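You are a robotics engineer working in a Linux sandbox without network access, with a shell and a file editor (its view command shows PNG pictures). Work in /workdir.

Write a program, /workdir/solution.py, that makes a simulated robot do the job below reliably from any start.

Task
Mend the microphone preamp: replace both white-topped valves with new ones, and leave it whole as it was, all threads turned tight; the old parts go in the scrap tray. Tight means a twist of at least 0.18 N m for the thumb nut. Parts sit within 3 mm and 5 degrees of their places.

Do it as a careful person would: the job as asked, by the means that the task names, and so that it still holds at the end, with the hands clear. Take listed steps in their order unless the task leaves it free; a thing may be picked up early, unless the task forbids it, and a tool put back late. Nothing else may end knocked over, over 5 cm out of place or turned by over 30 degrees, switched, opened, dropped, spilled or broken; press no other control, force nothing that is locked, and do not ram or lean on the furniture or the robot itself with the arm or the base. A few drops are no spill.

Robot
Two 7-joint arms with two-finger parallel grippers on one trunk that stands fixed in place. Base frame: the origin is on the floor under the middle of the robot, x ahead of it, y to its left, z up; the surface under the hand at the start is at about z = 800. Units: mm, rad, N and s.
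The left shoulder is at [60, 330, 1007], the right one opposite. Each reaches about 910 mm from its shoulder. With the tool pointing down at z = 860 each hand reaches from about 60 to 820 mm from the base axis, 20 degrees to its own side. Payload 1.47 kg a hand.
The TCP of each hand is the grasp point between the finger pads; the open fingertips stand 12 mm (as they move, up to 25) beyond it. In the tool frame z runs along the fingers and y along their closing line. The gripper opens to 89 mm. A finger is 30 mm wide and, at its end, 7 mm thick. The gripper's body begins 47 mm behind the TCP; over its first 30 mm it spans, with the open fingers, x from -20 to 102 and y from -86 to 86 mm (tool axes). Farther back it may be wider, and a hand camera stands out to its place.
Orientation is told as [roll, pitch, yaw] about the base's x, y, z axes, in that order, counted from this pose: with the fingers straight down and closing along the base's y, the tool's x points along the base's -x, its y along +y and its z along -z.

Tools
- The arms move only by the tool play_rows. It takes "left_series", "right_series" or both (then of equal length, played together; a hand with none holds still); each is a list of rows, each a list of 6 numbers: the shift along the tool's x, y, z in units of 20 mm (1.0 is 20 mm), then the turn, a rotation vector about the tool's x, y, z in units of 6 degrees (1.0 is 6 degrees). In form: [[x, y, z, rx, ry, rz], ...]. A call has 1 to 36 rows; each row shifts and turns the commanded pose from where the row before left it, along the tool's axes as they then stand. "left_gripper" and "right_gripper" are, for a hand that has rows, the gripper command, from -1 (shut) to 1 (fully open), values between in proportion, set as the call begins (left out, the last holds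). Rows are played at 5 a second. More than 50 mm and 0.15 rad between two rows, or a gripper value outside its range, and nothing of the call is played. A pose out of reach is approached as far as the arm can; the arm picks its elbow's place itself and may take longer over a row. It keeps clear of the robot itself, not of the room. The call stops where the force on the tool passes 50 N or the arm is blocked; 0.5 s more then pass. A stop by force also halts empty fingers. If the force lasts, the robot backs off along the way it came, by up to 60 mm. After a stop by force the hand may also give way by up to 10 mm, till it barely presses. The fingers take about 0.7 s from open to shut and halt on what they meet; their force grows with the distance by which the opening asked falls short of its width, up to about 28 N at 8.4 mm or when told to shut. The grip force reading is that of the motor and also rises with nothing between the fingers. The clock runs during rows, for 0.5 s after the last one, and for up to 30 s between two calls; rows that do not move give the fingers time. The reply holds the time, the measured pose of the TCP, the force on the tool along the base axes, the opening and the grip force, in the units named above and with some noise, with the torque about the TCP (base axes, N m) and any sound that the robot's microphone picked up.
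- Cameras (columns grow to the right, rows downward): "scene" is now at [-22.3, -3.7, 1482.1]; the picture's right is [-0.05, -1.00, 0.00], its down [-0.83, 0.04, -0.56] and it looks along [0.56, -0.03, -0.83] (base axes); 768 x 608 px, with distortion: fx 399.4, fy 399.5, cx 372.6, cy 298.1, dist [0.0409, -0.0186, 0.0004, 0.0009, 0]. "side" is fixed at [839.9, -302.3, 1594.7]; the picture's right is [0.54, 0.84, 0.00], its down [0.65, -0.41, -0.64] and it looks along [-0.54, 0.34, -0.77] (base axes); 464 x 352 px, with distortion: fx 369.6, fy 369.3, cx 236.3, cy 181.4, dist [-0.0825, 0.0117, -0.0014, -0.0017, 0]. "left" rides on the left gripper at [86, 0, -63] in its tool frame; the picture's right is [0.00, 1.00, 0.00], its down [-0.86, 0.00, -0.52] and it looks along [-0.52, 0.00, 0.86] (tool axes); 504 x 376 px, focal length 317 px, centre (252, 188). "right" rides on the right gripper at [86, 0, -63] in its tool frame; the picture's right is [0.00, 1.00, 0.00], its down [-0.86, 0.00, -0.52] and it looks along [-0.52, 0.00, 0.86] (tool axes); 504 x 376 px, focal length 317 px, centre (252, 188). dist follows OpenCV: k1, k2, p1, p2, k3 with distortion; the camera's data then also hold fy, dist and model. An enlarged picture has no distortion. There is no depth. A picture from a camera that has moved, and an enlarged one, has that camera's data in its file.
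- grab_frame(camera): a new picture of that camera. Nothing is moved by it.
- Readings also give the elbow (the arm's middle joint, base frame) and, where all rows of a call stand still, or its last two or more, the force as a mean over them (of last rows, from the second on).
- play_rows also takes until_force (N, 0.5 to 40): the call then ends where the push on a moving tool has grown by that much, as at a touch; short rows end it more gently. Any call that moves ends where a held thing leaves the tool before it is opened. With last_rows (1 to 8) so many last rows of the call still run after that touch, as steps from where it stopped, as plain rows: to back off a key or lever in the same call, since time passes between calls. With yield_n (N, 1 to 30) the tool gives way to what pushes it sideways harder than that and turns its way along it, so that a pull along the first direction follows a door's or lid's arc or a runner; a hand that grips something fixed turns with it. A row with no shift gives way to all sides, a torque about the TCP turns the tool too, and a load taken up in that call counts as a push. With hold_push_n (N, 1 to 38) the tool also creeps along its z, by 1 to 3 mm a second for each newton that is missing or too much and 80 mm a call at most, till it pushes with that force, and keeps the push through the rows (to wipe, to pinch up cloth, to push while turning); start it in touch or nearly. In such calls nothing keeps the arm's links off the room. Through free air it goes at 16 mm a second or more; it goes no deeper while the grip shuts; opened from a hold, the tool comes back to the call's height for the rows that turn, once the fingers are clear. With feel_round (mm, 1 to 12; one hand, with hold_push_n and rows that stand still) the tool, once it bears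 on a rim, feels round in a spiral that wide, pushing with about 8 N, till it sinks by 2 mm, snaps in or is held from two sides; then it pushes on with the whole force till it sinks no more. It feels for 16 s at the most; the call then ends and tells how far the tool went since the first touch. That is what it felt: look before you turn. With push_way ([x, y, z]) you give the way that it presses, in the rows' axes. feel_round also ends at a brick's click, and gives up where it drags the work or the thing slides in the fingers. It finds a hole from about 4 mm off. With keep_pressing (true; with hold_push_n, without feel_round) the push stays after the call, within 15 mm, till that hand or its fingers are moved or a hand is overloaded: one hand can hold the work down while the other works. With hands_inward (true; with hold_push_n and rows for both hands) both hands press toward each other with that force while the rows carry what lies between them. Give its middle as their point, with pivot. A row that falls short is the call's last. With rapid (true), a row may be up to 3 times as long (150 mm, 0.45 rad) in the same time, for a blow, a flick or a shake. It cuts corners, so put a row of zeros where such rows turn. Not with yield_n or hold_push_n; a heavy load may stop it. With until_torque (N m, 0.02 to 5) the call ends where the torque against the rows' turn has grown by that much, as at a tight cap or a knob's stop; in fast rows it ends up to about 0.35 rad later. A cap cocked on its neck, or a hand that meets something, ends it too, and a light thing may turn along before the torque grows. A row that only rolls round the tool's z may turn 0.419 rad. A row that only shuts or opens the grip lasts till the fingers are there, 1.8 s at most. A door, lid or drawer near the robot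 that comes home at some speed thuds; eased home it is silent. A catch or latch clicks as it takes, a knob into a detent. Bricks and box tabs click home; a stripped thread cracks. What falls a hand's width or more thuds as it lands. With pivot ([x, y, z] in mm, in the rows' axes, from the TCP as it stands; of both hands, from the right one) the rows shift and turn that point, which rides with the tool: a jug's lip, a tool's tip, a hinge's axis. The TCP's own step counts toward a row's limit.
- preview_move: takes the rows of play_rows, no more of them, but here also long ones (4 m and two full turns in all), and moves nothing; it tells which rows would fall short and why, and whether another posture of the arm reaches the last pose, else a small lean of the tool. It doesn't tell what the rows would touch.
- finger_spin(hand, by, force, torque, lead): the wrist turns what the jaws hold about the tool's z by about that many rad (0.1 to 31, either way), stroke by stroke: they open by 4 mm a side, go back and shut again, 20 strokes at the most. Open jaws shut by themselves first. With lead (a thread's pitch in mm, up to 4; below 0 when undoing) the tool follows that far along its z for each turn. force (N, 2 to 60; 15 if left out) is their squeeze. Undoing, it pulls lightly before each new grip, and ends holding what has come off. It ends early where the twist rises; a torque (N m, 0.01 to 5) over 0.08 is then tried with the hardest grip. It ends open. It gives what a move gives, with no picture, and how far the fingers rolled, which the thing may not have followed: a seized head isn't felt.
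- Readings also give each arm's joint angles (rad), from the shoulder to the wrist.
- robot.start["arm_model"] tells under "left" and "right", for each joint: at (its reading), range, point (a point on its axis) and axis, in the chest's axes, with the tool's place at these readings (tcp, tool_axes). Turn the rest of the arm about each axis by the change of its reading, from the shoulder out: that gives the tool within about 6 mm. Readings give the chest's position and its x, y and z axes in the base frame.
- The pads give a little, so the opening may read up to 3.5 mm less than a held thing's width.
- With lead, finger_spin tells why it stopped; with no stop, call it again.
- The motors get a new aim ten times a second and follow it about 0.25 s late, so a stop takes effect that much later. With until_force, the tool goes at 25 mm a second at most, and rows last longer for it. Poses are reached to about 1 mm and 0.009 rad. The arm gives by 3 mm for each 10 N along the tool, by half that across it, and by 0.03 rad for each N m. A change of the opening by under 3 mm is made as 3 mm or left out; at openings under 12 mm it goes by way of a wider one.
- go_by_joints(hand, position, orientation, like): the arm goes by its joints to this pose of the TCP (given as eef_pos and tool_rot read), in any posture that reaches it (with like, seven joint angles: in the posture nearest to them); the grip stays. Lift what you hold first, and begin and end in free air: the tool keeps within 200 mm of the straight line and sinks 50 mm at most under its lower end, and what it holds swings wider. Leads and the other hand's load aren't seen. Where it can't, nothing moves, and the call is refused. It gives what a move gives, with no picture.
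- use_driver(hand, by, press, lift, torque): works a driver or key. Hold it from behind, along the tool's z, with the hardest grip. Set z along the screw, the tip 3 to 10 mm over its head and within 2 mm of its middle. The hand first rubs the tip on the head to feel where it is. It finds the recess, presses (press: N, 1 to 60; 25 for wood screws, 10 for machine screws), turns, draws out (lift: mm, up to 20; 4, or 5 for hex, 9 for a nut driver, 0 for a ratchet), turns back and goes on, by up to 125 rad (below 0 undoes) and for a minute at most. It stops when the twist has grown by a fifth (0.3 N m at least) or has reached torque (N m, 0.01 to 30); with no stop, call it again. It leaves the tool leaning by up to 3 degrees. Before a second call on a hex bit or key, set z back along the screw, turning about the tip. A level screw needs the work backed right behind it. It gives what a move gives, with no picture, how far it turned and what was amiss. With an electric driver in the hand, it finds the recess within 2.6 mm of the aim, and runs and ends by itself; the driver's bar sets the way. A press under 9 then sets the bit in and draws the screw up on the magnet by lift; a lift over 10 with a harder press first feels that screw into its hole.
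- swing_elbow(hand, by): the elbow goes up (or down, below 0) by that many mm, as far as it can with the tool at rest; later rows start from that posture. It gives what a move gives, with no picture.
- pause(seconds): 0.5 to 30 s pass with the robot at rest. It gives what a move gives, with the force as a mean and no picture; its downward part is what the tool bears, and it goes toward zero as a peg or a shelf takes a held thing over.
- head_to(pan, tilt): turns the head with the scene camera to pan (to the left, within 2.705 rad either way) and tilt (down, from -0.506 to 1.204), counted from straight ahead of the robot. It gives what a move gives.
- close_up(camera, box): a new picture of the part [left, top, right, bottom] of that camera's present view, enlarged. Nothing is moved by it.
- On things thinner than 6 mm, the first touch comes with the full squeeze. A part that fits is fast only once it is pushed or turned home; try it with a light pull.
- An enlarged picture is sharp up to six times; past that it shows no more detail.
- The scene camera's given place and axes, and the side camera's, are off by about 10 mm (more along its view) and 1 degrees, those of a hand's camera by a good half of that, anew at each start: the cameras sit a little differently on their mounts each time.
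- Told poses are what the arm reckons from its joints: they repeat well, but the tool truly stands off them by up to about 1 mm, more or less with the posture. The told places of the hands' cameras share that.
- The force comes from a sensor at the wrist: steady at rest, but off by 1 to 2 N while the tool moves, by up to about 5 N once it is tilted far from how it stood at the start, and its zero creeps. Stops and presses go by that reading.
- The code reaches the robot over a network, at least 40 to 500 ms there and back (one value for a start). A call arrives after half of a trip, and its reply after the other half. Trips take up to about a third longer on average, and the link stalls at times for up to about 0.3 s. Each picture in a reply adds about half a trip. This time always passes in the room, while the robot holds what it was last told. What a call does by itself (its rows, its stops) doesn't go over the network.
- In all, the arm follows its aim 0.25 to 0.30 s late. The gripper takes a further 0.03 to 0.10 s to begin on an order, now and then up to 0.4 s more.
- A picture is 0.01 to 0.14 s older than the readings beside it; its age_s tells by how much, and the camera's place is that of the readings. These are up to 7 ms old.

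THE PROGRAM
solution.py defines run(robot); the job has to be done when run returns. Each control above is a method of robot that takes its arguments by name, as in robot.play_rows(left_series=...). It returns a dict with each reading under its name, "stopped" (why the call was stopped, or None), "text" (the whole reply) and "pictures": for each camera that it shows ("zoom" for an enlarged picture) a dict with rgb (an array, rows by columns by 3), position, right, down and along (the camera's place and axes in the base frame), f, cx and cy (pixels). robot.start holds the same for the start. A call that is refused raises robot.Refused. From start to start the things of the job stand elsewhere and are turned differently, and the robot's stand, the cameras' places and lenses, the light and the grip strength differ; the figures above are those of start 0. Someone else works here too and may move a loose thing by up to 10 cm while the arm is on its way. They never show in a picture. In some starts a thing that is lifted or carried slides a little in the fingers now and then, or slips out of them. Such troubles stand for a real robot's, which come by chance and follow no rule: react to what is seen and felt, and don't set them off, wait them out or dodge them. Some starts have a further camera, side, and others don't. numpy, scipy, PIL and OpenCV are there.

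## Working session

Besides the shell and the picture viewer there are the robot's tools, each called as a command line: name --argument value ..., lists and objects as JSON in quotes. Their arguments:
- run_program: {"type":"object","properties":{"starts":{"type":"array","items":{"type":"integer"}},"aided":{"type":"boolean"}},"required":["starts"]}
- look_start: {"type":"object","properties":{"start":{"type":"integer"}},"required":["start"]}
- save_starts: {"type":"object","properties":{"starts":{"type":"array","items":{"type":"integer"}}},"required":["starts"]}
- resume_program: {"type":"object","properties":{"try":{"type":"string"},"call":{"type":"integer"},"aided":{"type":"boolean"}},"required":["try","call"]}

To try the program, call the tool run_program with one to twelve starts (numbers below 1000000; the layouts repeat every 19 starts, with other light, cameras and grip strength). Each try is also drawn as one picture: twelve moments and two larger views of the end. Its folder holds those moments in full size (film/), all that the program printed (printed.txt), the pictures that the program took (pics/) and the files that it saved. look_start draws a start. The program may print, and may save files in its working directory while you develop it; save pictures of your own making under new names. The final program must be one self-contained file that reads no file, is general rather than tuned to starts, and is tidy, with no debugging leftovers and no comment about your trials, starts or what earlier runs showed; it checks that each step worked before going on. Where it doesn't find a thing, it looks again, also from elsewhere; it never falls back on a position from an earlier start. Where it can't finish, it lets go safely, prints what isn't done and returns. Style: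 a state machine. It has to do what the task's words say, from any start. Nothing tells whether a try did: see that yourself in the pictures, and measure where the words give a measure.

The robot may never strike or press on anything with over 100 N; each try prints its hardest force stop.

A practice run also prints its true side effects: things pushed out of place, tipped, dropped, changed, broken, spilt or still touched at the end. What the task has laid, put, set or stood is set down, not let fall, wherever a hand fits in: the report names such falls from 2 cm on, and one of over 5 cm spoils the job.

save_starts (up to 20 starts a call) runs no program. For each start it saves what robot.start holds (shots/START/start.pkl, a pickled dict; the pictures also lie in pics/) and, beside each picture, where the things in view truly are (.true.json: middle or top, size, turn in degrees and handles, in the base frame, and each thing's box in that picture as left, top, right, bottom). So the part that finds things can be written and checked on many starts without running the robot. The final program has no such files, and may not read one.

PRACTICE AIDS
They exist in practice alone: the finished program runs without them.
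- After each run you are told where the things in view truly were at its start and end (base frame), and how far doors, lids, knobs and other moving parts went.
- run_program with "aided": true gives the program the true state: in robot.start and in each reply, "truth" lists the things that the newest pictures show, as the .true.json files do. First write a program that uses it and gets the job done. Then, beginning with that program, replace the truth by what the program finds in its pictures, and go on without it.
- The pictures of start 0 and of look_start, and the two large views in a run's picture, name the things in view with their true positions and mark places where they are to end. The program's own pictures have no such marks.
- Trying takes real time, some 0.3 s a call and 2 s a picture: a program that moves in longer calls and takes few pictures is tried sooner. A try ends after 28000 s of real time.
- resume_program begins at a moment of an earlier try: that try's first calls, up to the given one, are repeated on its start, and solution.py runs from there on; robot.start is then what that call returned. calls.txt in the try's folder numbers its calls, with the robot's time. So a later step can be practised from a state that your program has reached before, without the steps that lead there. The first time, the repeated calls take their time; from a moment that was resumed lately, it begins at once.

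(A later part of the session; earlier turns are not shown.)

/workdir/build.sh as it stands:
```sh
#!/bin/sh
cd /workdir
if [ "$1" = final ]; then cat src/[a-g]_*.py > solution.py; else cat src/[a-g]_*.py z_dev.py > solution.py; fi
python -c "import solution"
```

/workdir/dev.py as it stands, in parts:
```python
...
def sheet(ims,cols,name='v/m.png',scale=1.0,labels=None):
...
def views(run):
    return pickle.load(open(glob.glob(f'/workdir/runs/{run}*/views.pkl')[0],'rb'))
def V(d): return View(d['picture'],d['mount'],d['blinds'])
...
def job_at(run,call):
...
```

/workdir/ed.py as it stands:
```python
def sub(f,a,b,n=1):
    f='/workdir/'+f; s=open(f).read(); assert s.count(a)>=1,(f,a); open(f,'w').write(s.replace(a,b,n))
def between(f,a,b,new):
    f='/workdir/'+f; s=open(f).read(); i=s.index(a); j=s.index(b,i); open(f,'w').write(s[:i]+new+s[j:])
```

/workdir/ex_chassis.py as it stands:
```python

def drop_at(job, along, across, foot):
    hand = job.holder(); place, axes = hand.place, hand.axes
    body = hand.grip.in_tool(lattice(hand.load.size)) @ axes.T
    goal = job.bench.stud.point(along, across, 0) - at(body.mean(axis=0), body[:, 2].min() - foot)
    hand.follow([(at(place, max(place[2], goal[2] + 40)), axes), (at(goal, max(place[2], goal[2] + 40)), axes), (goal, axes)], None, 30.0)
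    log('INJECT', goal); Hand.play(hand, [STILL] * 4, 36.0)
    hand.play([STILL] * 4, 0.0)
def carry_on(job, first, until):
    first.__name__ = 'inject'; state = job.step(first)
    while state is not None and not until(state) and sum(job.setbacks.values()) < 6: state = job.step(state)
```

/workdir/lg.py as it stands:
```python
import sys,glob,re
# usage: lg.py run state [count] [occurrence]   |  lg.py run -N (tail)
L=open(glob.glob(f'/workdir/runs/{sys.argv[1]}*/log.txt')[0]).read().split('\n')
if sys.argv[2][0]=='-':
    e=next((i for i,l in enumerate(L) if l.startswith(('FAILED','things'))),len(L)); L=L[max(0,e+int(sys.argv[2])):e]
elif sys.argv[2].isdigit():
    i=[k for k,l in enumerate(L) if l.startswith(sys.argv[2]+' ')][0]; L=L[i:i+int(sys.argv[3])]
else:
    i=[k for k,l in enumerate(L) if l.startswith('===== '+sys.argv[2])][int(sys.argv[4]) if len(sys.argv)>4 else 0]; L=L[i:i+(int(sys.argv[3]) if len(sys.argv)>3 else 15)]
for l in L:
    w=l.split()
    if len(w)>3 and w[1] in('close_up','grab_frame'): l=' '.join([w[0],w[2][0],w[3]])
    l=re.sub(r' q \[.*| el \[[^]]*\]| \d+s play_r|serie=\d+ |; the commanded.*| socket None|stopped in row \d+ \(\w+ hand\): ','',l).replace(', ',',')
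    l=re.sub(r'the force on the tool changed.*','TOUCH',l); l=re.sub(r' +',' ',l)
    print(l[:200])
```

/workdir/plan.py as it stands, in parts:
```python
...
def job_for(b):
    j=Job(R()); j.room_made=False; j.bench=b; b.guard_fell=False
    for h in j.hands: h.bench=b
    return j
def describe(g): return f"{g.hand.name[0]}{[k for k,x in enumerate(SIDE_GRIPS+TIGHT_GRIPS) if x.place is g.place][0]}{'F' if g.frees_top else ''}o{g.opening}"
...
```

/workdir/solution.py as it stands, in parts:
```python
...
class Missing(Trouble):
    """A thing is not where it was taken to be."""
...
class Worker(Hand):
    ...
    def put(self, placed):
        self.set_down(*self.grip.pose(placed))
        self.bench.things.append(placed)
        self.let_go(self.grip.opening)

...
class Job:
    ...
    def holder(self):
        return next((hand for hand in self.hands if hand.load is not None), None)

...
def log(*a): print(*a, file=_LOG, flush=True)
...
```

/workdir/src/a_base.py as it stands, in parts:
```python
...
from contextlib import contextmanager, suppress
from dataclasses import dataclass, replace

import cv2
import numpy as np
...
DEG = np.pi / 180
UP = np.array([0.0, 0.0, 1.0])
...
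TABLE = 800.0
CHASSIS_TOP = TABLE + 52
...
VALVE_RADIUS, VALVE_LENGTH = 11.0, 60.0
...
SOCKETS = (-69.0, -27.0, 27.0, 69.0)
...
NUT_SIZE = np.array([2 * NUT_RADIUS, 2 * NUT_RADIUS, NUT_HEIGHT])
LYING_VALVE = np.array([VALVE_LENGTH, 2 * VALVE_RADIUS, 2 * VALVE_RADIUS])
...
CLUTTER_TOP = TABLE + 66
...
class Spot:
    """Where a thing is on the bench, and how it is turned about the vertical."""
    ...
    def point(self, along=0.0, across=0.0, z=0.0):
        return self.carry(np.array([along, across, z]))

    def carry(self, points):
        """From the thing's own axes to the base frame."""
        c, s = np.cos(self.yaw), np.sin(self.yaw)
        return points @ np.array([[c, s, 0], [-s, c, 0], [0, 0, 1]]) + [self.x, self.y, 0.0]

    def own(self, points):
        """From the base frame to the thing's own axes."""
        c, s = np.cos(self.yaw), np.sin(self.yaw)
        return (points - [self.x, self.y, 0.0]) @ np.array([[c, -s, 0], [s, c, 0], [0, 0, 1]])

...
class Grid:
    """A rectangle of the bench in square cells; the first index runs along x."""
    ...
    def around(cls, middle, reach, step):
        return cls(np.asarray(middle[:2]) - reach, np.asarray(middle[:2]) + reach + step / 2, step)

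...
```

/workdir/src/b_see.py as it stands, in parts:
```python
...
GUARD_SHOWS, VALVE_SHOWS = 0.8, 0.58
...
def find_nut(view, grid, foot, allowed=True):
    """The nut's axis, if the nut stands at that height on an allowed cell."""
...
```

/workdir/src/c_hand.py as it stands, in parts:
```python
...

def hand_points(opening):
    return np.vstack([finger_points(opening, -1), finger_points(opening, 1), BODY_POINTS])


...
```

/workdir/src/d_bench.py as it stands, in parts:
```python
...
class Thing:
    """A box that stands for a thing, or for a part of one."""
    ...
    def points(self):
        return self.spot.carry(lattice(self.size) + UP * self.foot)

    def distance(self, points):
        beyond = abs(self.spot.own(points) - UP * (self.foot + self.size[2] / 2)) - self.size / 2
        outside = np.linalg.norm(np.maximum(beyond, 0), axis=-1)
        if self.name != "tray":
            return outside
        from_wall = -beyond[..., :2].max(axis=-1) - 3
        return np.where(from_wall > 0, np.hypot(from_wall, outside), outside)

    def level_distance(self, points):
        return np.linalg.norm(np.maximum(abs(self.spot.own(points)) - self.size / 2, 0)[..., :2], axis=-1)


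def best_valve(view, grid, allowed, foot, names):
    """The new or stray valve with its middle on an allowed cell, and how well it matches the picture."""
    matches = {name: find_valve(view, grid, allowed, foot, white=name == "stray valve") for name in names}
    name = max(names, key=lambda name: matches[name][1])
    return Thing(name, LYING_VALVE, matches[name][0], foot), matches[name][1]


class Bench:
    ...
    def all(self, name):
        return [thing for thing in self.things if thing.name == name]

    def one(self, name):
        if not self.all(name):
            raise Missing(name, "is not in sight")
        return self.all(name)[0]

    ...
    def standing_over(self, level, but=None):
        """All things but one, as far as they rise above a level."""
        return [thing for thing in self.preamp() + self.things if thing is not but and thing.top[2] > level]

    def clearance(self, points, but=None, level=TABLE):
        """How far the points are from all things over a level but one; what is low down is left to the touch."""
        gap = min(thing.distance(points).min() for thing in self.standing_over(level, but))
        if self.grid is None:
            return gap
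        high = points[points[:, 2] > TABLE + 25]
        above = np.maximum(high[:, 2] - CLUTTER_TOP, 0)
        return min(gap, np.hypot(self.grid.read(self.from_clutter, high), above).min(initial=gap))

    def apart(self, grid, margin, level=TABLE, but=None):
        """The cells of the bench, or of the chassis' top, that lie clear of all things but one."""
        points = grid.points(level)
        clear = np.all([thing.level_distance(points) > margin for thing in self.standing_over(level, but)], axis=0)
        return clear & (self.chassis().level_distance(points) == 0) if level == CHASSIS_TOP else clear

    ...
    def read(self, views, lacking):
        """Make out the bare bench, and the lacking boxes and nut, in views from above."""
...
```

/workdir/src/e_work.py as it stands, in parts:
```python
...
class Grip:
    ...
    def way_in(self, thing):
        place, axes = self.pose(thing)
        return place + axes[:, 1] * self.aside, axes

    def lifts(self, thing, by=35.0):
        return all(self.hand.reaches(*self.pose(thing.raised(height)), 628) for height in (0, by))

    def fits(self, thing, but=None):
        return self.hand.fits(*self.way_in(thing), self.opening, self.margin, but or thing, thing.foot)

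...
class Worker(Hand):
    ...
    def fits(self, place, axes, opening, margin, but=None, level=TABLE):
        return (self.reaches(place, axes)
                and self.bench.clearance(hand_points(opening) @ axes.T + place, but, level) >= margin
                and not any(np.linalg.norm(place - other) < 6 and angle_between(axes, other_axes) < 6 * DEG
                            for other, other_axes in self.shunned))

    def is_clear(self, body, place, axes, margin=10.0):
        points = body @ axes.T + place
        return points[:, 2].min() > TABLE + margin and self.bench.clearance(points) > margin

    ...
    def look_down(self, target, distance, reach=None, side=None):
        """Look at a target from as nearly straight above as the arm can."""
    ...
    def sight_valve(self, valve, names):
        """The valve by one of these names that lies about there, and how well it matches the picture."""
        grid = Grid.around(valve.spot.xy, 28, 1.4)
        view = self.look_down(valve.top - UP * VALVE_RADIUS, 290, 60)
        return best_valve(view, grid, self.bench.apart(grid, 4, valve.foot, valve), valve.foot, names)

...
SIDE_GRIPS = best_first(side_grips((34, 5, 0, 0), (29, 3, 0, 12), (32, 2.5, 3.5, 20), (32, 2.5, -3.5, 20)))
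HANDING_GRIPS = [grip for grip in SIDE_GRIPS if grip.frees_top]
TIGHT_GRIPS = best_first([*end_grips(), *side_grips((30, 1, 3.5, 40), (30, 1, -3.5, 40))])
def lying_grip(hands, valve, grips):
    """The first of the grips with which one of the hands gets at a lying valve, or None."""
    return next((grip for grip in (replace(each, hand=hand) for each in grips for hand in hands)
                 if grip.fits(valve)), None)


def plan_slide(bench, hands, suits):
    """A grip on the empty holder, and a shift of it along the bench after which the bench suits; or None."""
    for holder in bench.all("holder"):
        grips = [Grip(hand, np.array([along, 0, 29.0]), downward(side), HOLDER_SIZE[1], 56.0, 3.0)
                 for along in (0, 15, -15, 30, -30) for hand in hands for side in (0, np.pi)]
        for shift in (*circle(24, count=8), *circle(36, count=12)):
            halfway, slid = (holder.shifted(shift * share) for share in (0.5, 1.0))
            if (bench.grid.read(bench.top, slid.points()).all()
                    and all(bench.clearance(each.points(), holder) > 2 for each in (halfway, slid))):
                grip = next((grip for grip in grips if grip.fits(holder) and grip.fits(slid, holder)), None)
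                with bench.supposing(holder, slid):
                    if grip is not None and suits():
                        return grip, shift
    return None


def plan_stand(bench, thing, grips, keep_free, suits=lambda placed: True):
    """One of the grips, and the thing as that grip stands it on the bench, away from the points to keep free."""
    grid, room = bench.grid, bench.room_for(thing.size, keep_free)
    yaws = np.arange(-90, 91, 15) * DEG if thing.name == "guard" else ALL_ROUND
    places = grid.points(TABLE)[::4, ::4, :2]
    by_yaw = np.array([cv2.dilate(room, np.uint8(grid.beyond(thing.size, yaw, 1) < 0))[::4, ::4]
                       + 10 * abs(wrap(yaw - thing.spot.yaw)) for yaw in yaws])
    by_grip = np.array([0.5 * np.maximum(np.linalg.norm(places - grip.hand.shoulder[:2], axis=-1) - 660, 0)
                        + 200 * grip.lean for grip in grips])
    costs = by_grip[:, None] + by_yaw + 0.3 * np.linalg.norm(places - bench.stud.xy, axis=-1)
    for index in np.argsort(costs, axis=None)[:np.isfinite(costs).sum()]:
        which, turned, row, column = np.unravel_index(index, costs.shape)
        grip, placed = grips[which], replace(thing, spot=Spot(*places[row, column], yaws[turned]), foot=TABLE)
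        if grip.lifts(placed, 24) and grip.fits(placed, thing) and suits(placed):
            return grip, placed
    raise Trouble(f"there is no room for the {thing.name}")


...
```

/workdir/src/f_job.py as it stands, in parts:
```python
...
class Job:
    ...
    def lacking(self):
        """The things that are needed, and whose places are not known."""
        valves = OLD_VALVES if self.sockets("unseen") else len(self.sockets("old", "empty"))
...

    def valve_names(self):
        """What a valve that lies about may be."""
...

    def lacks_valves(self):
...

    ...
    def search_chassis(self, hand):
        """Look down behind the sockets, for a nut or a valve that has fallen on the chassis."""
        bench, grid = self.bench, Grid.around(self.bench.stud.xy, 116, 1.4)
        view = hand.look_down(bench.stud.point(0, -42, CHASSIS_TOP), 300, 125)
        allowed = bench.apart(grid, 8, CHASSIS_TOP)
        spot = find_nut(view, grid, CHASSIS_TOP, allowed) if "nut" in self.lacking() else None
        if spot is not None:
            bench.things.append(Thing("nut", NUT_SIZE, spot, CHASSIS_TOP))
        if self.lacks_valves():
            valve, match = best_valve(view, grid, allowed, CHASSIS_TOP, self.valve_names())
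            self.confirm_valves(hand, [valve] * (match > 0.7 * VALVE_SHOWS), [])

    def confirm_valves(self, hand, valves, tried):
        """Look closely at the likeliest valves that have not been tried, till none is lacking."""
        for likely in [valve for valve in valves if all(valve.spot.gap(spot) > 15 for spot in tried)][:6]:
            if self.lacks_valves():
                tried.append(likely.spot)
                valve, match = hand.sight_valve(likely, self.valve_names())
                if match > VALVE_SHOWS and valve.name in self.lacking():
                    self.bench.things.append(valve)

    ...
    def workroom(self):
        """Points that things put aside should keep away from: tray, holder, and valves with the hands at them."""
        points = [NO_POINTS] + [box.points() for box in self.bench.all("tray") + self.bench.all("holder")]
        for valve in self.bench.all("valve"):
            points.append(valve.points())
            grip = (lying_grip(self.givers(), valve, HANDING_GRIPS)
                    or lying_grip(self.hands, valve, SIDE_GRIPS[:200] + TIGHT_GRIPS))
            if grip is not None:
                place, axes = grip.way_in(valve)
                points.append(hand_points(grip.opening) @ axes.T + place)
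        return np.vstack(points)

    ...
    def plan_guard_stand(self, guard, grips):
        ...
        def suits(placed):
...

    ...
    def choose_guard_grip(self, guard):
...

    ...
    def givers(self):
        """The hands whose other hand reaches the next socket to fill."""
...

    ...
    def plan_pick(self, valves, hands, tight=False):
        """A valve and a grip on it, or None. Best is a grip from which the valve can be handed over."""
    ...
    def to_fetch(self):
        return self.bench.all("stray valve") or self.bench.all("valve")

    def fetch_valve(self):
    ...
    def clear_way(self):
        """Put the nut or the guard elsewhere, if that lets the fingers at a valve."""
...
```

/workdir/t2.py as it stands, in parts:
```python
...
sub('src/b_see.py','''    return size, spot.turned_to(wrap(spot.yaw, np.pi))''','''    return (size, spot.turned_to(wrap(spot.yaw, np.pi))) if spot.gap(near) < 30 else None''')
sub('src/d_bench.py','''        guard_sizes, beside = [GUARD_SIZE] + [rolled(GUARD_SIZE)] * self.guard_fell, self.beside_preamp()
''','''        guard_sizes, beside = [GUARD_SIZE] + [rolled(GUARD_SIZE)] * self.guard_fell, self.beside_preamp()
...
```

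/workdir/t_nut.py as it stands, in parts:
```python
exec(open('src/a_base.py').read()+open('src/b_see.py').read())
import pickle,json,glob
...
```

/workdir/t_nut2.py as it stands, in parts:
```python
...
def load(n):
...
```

View /workdir/v/m.png

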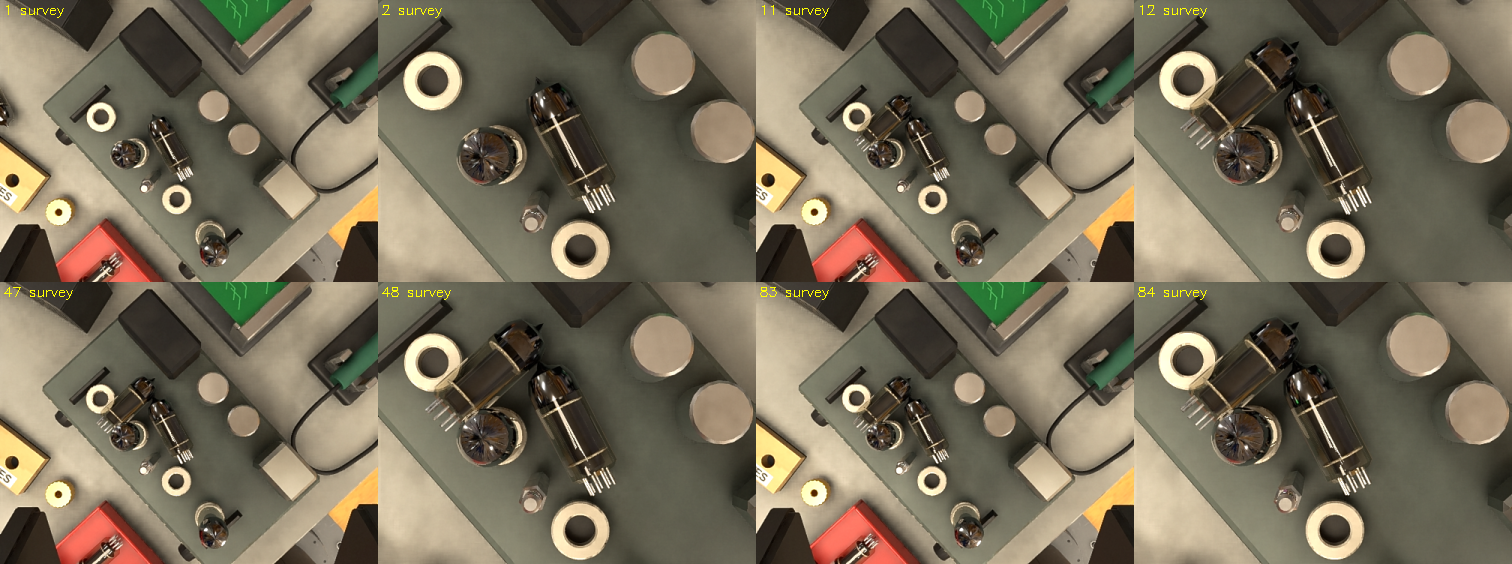

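```bash
cd /workdir; cat > e1.py <<'EOF'
from ed import *
sub('src/d_bench.py','''        """The cells of the bench, or of the chassis' top, that lie clear of all things but one."""''','''        """The cells at a level over the bench, or over the chassis, that lie clear of all things but one."""''')
sub('src/d_bench.py','if level == CHASSIS_TOP else clear','if level >= CHASSIS_TOP else clear')
sub('src/e_work.py','''        grid = Grid.around(valve.spot.xy, 28, 1.4)
        view = self.look_down(valve.top - UP * VALVE_RADIUS, 290, 60)
        return best_valve(view, grid, self.bench.apart(grid, 4, valve.foot, valve), valve.foot, names)''','''        grid, middle = Grid.around(valve.spot.xy, 28, 1.4), valve.top - UP * VALVE_RADIUS
        view = self.look_down(middle, 290, 60)
        return best_valve(view, grid, self.bench.apart(grid, 4, middle[2], valve), valve.foot, names)''')
between('src/f_job.py','        allowed = bench.apart(grid, 8, CHASSIS_TOP)','    def confirm_valves','''        if "nut" in self.lacking():
            spot = find_nut(view, grid, CHASSIS_TOP, bench.apart(grid, 8, CHASSIS_TOP))
            if spot is not None:
                bench.things.append(Thing("nut", NUT_SIZE, spot, CHASSIS_TOP))
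        if self.lacks_valves():
            allowed = bench.apart(grid, 8, CHASSIS_TOP + VALVE_RADIUS)
            valve, match = best_valve(view, grid, allowed, CHASSIS_TOP, self.valve_names())
            self.confirm_valves(hand, [valve] * (match > 0.7 * VALVE_SHOWS), [])

''')
sub('src/f_job.py','''        return self.bench.all("stray valve") or self.bench.all("valve")
''','''        valves = self.bench.all("stray valve") or self.bench.all("valve")
        return [valve for valve in valves if valve.foot > TABLE] or valves
''')
EOF
python e1.py; ./build.sh; cat > t.py <<'EOF'
from dev import *
from plan import job_for,describe
import time
vs=views('048'); j=job_at('048',237); b=j.bench; print([(t.name,t.spot.xy,t.foot) for t in b.things])
for v in b.all('valve'):
    t0=time.time(); p=j.plan_pick([v],j.hands,False); q=p or j.plan_pick([v],j.hands,True); print(v.spot.xy,p and describe(p[1]),q and describe(q[1]),time.time()-t0)
b.things=[t for t in b.things if t.foot==TABLE]+[t for t in b.things if t.foot>TABLE]
d=vs[12]; g=Grid.around((564,-59),28,1.4); v2,q=best_valve(V(d),g,b.apart(g,4,863),CHASSIS_TOP,['valve']); print(v2.spot,q)
b.things=[t for t in b.things if t.foot==TABLE]+[v2]
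p=j.plan_pick([v2],j.hands,True); print(p and describe(p[1]))
rng=np.random.default_rng(0); res=[]
while len(res)<24:
    v=Thing('valve',LYING_VALVE,Spot(*b.stud.point(rng.uniform(-100,100),rng.uniform(-55,20))[:2],rng.uniform(0,6.28)),CHASSIS_TOP)
    b.things=[t for t in b.things if t.foot==TABLE]
    ax=v.spot.carry(np.array([[u,0,863] for u in np.linspace(-22,20,8)]))
    if min(t.level_distance(ax).min() for t in b.standing_over(863))<9: continue
    b.things.append(v); p=j.plan_pick([v],j.hands,True); res.append(p is not None); print(b.stud.own(v.spot.point())[:2].round(),round(v.spot.yaw/DEG),p and describe(p[1]),end=' | ',flush=True)
print(np.mean(res))
EOF
timeout 550 python t.py
```

```text
[('nut', array([552.  ,  55.89]), 800.0), ('guard', array([752.  , -72.11]), 800.0), ('valve', array([524.59, -70.54]), 852.0), ('tray', array([456.56,  71.05]), 800.0), ('holder', array([633.75,  73.49]), 800.0), ('valve', array([680.7 ,  30.32]), 800.0)]
[524.59 -70.54] None None 12.53783369064331
[680.7   30.32] l7Fo34 l7Fo34 0.003134489059448242
Spot(x=np.float64(564.0367748964957), y=np.float64(-60.34106387938826), yaw=np.float64(-1.5441483139322507)) 0.8610755205154419
l2112o30
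[ 27. -35.] 15 None | [87.  6.] 1 l730Fo32 | [-40. -23.] 10 l2667o30 | [ 23. -26.] 359 l2026o72 | [96. -4.] 234 l77Fo32 | [ 38. -26.] 49 None | [-28. -12.] 116 r2284Fo30 | [ 19. -30.] 141 None | [-33. -44.] 162 None | [ 90. -20.] 273 r730Fo32 | [-17.   0.] 256 l1446o29 | [85. 18.] 5 l730Fo32 | [73. 19.] 344 l736o32 | [ 64. -19.] 84 l2114o30 | [60. 14.] 96 l1254o29 | [  8. -22.] 335 None | [ 62. -13.] 104 l1267o32 | [-17.   6.] 225 None | [ 92. -27.] 199 l27Fo29 | [-19.  13.] 15 l1204Fo32 | [ 65. -24.] 299 l1097o32 | [-88. -26.] 155 l1812o29 | [ 76. -17.] 124 r1370o32 | [76.  6.] 240 l2Fo34 | 0.75
```

```bash
cd /workdir; sed -i 's/sum(job.setbacks.values()) < 6/sum(job.setbacks.values()) < 4/' ex_chassis.py; ./build.sh; cat ex_chassis.py >> solution.py; cat >> solution.py <<'EOF'
def EXPERIMENT(job):
    carry_on(job, lambda: drop_at(job, 85, -30, 875), lambda s: s.__name__ == 'insert')
    if job.holder():
        carry_on(job, lambda: drop_at(job, 133, -35, 825), lambda s: s.__name__ == 'insert')
EOF
echo "044_start123 198" > resume.txt
```

```text
(no output)
```

resume_program --try "044_start123" --call 198 --aided true

```text
start 123: the program ran to its end; ended at 788 s after 91 calls; force stops 1, the hardest at 78 N; side effects: preamp valve0 is still touched; picture: runs/049_start123/film.png
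truly, at the start (base frame, mm): microphone preamp middle [515.0, -69.0, 869.0], turned 180.0 degrees; valve guard middle [515.0, -44.0, 889.0], turned 180.0 degrees; silver-topped valve middle [682.0, 31.0, 810.0], turned -105.0 degrees; silver-topped valve middle [744.0, 12.0, 811.0], turned -130.0 degrees; thumb nut middle [515.0, -44.0, 934.0], turned 180.0 degrees; scrap tray top [455.0, 70.0, 803.0], turned 180.0 degrees; soldering iron middle [452.0, -302.0, 841.0], turned -90.0 degrees; soldering iron cord middle [397.0, -270.0, 809.0]; soldering iron rest middle [450.0, -300.0, 825.0], turned -90.0 degrees; scrap tray middle [455.0, 70.0, 815.0], turned 180.0 degrees; circuit board middle [610.0, -220.0, 850.0], turned 180.0 degrees; circuit board holder middle [610.0, -220.0, 823.0], turned 180.0 degrees; tip temperature knob middle [452.0, -451.0, 846.0], turned to 0.0 degrees (shut 0.0, open 270.0); valve holder middle [633.0, 73.0, 808.0], turned -170.0 degrees; soldering station power switch middle [520.0, -449.0, 841.0], turned to -0.0 degrees (shut 0.0, open 48.0)
truly, at the end (base frame, mm): microphone preamp middle [515.0, -69.0, 869.0], turned -180.0 degrees; valve guard middle [776.0, -67.0, 837.0], turned -165.0 degrees; silver-topped valve middle [656.0, 17.0, 855.0], turned 135.0 degrees; silver-topped valve middle [542.0, -44.0, 884.0], turned -180.0 degrees; silver-topped valve middle [646.0, -71.0, 811.0], turned 179.0 degrees; silver-topped valve middle [446.0, -44.0, 884.0], turned -180.0 degrees; thumb nut middle [553.0, 57.0, 807.0], turned 45.0 degrees; white-topped valve middle [480.0, 73.0, 814.0], turned 179.0 degrees; white-topped valve middle [432.0, 67.0, 814.0], turned 165.0 degrees; scrap tray top [455.0, 70.0, 803.0], turned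 -180.0 degrees; valve holder middle [633.0, 73.0, 808.0], turned -170.0 degrees; scrap tray middle [455.0, 70.0, 815.0], turned -180.0 degrees; circuit board middle [610.0, -220.0, 850.0], turned 180.0 degrees; circuit board holder middle [610.0, -220.0, 823.0], turned 180.0 degrees; lead tester test button middle [810.0, -190.0, 856.0], slid to -0.0 (shut 0.0, open 3.0); lead tester middle [810.0, -195.0, 826.0], turned 180.0 degrees
truly, parts that move: tip temperature knob turns from 0 (shut) to 270 (open) degrees: 0 at the start, 0 to 0 on the way, 0 at the end; soldering station power switch turns from 0 (shut) to 48 (open) degrees: -0 at the start, -0 to -0 on the way, -0 at the end; lead tester test button slides from 0 (shut) to 3 (open) mm: -0 at the start, -0 to -0 on the way, -0 at the end
inject: the upright valve slipped from the fingers
inject: the right hand was stopped: stopped in row 6 (right hand): the force on the tool passed its limit at 78 N (the readings are from after the stop); the commanded pose is now the measured one
```

```bash
cd /workdir; grep -n "=====\|TROUBLE\|INJECT\|BUG" runs/049_start123/log.txt | cut -c1-60 | tr '\n' ' '; echo; cat > t.py <<'EOF'
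from dev import *
from plan import job_for,describe
b=pickle.load(open('b134.pkl','rb')); b.sockets=dict(zip(SOCKETS,('sound','new','sound','empty'))); j=job_for(b); j.room_made=True; j.opened=True
print(j.fetch_valve().__name__); s=j.clear_way(); print(s.__name__)
guard=b.one('guard'); g=j.choose_guard_grip(guard); print(g.hand.name,g.lean/DEG); b.things.remove(guard)
placed=j.plan_guard_stand(guard,[g])[1]; print(guard.spot,placed.spot); b.things.append(placed)
p=j.plan_pick(b.all('valve'),j.hands,True); print(describe(p[1]))
EOF
python t.py
```

```text
1:===== inject call 198 sese 4:INJECT [600.  -91.6 921. ] 7:TROUBLE the upright valve slipped from the fingers 8:===== recover call 202 sese 13:===== inspect call 206 sese 23:===== survey call 215 sese 49:===== fetch_valve call 240 sese 60:===== hand_over call 250 sese 78:===== inject call 267 sese 81:TROUBLE the right hand was stopped: stopped in row 6 (rig 82:===== recover call 269 sese 86:===== regrip call 272 sese 
clear_way
fetch_guard
right 12.000000000000016
Spot(x=np.float64(728.0512314090911), y=np.float64(-72.9460441567379), yaw=np.float64(1.0511299045628668)) Spot(x=np.float64(728.0), y=np.float64(-98.17002460538856), yaw=np.float64(1.0471975511965976))Traceback (most recent call last):
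  File "/workdir/t.py", line 7, in <module>
    p=j.plan_pick(b.all('valve'),j.hands,True); print(describe(p[1]))
                                                               ~^^^
TypeError: 'NoneType' object is not subscriptable
```

```bash
cd /workdir; cat > e1.py <<'EOF'
from ed import *
between('src/d_bench.py','    def clearance(self','    def apart(self','''    def keeps_clear(self, points, margin, but=None, level=TABLE):
        """Whether the points are that far from all things over a level but one; low clutter is left to the touch."""
        if any(thing.distance(points).min() < margin for thing in self.standing_over(level, but)):
            return False
        high = points[points[:, 2] > TABLE + 25]
        above = np.maximum(high[:, 2] - CLUTTER_TOP, 0)
        return self.grid is None or (np.hypot(self.grid.read(self.from_clutter, high), above) >= margin).all()

''')
sub('src/e_work.py','self.bench.clearance(hand_points(opening) @ axes.T + place, but, level) >= margin','self.bench.keeps_clear(hand_points(opening) @ axes.T + place, margin, but, level)')
sub('src/e_work.py','self.bench.clearance(points) > margin','self.bench.keeps_clear(points, margin)')
sub('src/e_work.py','bench.clearance(each.points(), holder) > 2','bench.keeps_clear(each.points(), 2, holder)')
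sub('src/c_hand.py','def hand_points(opening):','@lru_cache\ndef hand_points(opening):')
sub('src/a_base.py','from dataclasses import dataclass, replace\n','from dataclasses import dataclass, replace\nfrom functools import lru_cache\n')
sub('src/e_work.py','''    for index in np.argsort(costs, axis=None)[:np.isfinite(costs).sum()]:
''','''    for gap, index in itertools.product((4.0, 0.0), np.argsort(costs, axis=None)[:np.isfinite(costs).sum()]):
''')
sub('src/e_work.py','''        if grip.lifts(placed, 24) and grip.fits(placed, thing) and suits(placed):
''','''        if (grip.lifts(placed, 24) and placed.distance(keep_free).min(initial=gap) >= gap
                and grip.fits(placed, thing) and suits(placed)):
''')
sub('src/f_job.py','''        for valve in self.bench.all("valve"):
            points.append(valve.points())
            grip = (lying_grip(self.givers(), valve, HANDING_GRIPS)
                    or lying_grip(self.hands, valve, SIDE_GRIPS[:200] + TIGHT_GRIPS))
            if grip is not None:
                place, axes = grip.way_in(valve)
''','''        for valve in self.bench.all("valve") + self.bench.all("stray valve"):
            points.append(valve.points())
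            _, grip = self.plan_pick([valve], self.hands, tight=self.room_made) or (valve, None)
            if grip is not None:
                place, axes = grip.way_in(valve)
''')
EOF
cp -r src old/src_047; (cd old/src_047 && ls >/dev/null); python plan.py > /tmp/plan_old.txt 2>&1; python e1.py; ./build.sh; python t.py; python plan.py > /tmp/plan_new.txt 2>&1; grep -c -v '!!!' /tmp/plan_new.txt; diff <(sed 's/ [0-9]*s$//' /tmp/plan_old.txt) <(sed 's/ [0-9]*s$//' /tmp/plan_new.txt) | cut -c1-250; awk '{printf "%s ",$NF}' /tmp/plan_old.txt; echo; awk '{printf "%s ",$NF}' /tmp/plan_new.txt
```

```text
clear_way
fetch_guard
right 12.000000000000016
Spot(x=np.float64(728.0512314090911), y=np.float64(-72.9460441567379), yaw=np.float64(1.0511299045628668)) Spot(x=np.float64(768.0), y=np.float64(-106.17002460538856), yaw=np.float64(0.5235987755982988))
l1931o32
19
2c2
< 1 stud(517,-94) L nutl(736,14,-30) guardr(752,-122,15) pulll45 pulll38 pick(671,-6,-91)r1476o32 pick(688,-58,120)r10Fo34 ho[450,-21,918] SLIDE('left', np.float64(30.0), array([24.,  0.,  0.])) pick(568,-21,-19)l11Fo34 ho[600,37,938] backrT nutl
---
> 1 stud(517,-94) L nutl(728,30,-30) guardr(864,-122,0) pulll45 pulll38 pick(671,-6,-91)r804o34 pick(688,-50,-90)r0Fo34 ho[600,-21,916] SLIDE('left', np.float64(30.0), array([24.,  0.,  0.])) pick(568,-21,-19)l11Fo34 ho[600,37,938] backrT nutl
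19c19
< 18 stud(525,-102) L nutl(376,-130,-30) guardr(768,-122,0) pulll45 pullr45 pick(553,57,1)l16Fo29 ho[500,-14,936] pick(654,-5,66)l1312o32 pick(680,6,90)l10Fo34 ho[450,-15,918] backrT nutl
---
> 18 stud(525,-102) L nutl(376,-130,-30) guardr(768,-114,0) pulll45 pullr45 pick(553,57,1)l16Fo29 ho[500,-14,936] pick(654,-5,66)l1312o32 pick(680,6,90)l10Fo34 ho[450,-15,918] backrT nutl
7s 49s 18s 7s 2s 2s 3s 3s 2s 2s 6s 2s 8s 4s 28s 12s 5s 3s 12s 
5s 25s 7s 4s 2s 2s 2s 3s 2s 2s 4s 2s 5s 3s 11s 7s 3s 2s 7s 
```

```bash
cd /workdir; ./build.sh; cat ex_chassis.py >> solution.py; cat >> solution.py <<'EOF'
def leave_on_chassis(job, along, across):
    hand = job.holder(); b = job.bench
    options = [Thing('valve', LYING_VALVE, Spot(*b.stud.point(along + da, across + dc)[:2], yaw), CHASSIS_TOP) for da in range(-40, 41, 5) for dc in range(-12, 13, 3) for yaw in np.arange(0, 360, 15) * DEG]
    options.sort(key=lambda t: np.linalg.norm(t.spot.xy - b.stud.point(along, across)[:2]))
    placed = next(t for t in options if b.keeps_clear(t.points(), 2, None, CHASSIS_TOP) and hand.grip.lifts(t) and hand.grip.fits(t))
    log('INJECT', b.stud.own(placed.spot.point()), placed.spot.yaw / DEG); hand.put(placed)
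    raise Missing('valve')
def EXPERIMENT(job):
    carry_on(job, lambda: leave_on_chassis(job, -25, -34), lambda s: s.__name__ == 'insert')
EOF
echo "044_start123 183" > resume.txt
```

```text
(no output)
```

resume_program --try "044_start123" --call 183 --aided true

```text
start 123: the program ran to its end; ended at 634 s after 34 calls; force stops 0; side effects: preamp valve0 is still touched; picture: runs/050_start123/film.png
truly, at the start (base frame, mm): microphone preamp middle [515.0, -69.0, 869.0], turned 180.0 degrees; valve guard middle [515.0, -44.0, 889.0], turned 180.0 degrees; silver-topped valve middle [682.0, 31.0, 810.0], turned -105.0 degrees; silver-topped valve middle [744.0, 12.0, 811.0], turned -130.0 degrees; thumb nut middle [515.0, -44.0, 934.0], turned 180.0 degrees; scrap tray top [455.0, 70.0, 803.0], turned 180.0 degrees; soldering iron middle [452.0, -302.0, 841.0], turned -90.0 degrees; soldering iron cord middle [397.0, -270.0, 809.0]; soldering iron rest middle [450.0, -300.0, 825.0], turned -90.0 degrees; scrap tray middle [455.0, 70.0, 815.0], turned 180.0 degrees; circuit board middle [610.0, -220.0, 850.0], turned 180.0 degrees; circuit board holder middle [610.0, -220.0, 823.0], turned 180.0 degrees; tip temperature knob middle [452.0, -451.0, 846.0], turned to 0.0 degrees (shut 0.0, open 270.0); valve holder middle [633.0, 73.0, 808.0], turned -170.0 degrees; soldering station power switch middle [520.0, -449.0, 841.0], turned to -0.0 degrees (shut 0.0, open 48.0)
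truly, at the end (base frame, mm): microphone preamp middle [515.0, -69.0, 869.0], turned 180.0 degrees; valve guard middle [751.0, -72.0, 837.0], turned -165.0 degrees; silver-topped valve middle [500.0, 16.0, 941.0], turned 36.0 degrees; silver-topped valve middle [542.0, -44.0, 884.0], turned 180.0 degrees; silver-topped valve middle [781.0, 49.0, 811.0], turned 0.0 degrees; silver-topped valve middle [446.0, -44.0, 884.0], turned 180.0 degrees; thumb nut middle [553.0, 57.0, 807.0], turned 45.0 degrees; white-topped valve middle [482.0, 64.0, 814.0], turned 178.0 degrees; white-topped valve middle [437.0, 67.0, 814.0], turned 165.0 degrees; scrap tray top [455.0, 70.0, 803.0], turned -180.0 degrees; scrap tray middle [455.0, 70.0, 815.0], turned -180.0 degrees; valve holder middle [633.0, 73.0, 808.0], turned -170.0 degrees; circuit board middle [610.0, -220.0, 850.0], turned 180.0 degrees; circuit board holder middle [610.0, -220.0, 823.0], turned 180.0 degrees; soldering iron middle [452.0, -302.0, 841.0], turned -90.0 degrees; soldering iron cord middle [397.0, -270.0, 809.0]
truly, parts that move: tip temperature knob turns from 0 (shut) to 270 (open) degrees: 0 at the start, 0 to 0 on the way, 0 at the end; soldering station power switch turns from 0 (shut) to 48 (open) degrees: -0 at the start, -0 to -0 on the way, -0 at the end; lead tester test button slides from 0 (shut) to 3 (open) mm: -0 at the start, -0 to -0 on the way, -0 at the end
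inject:
```

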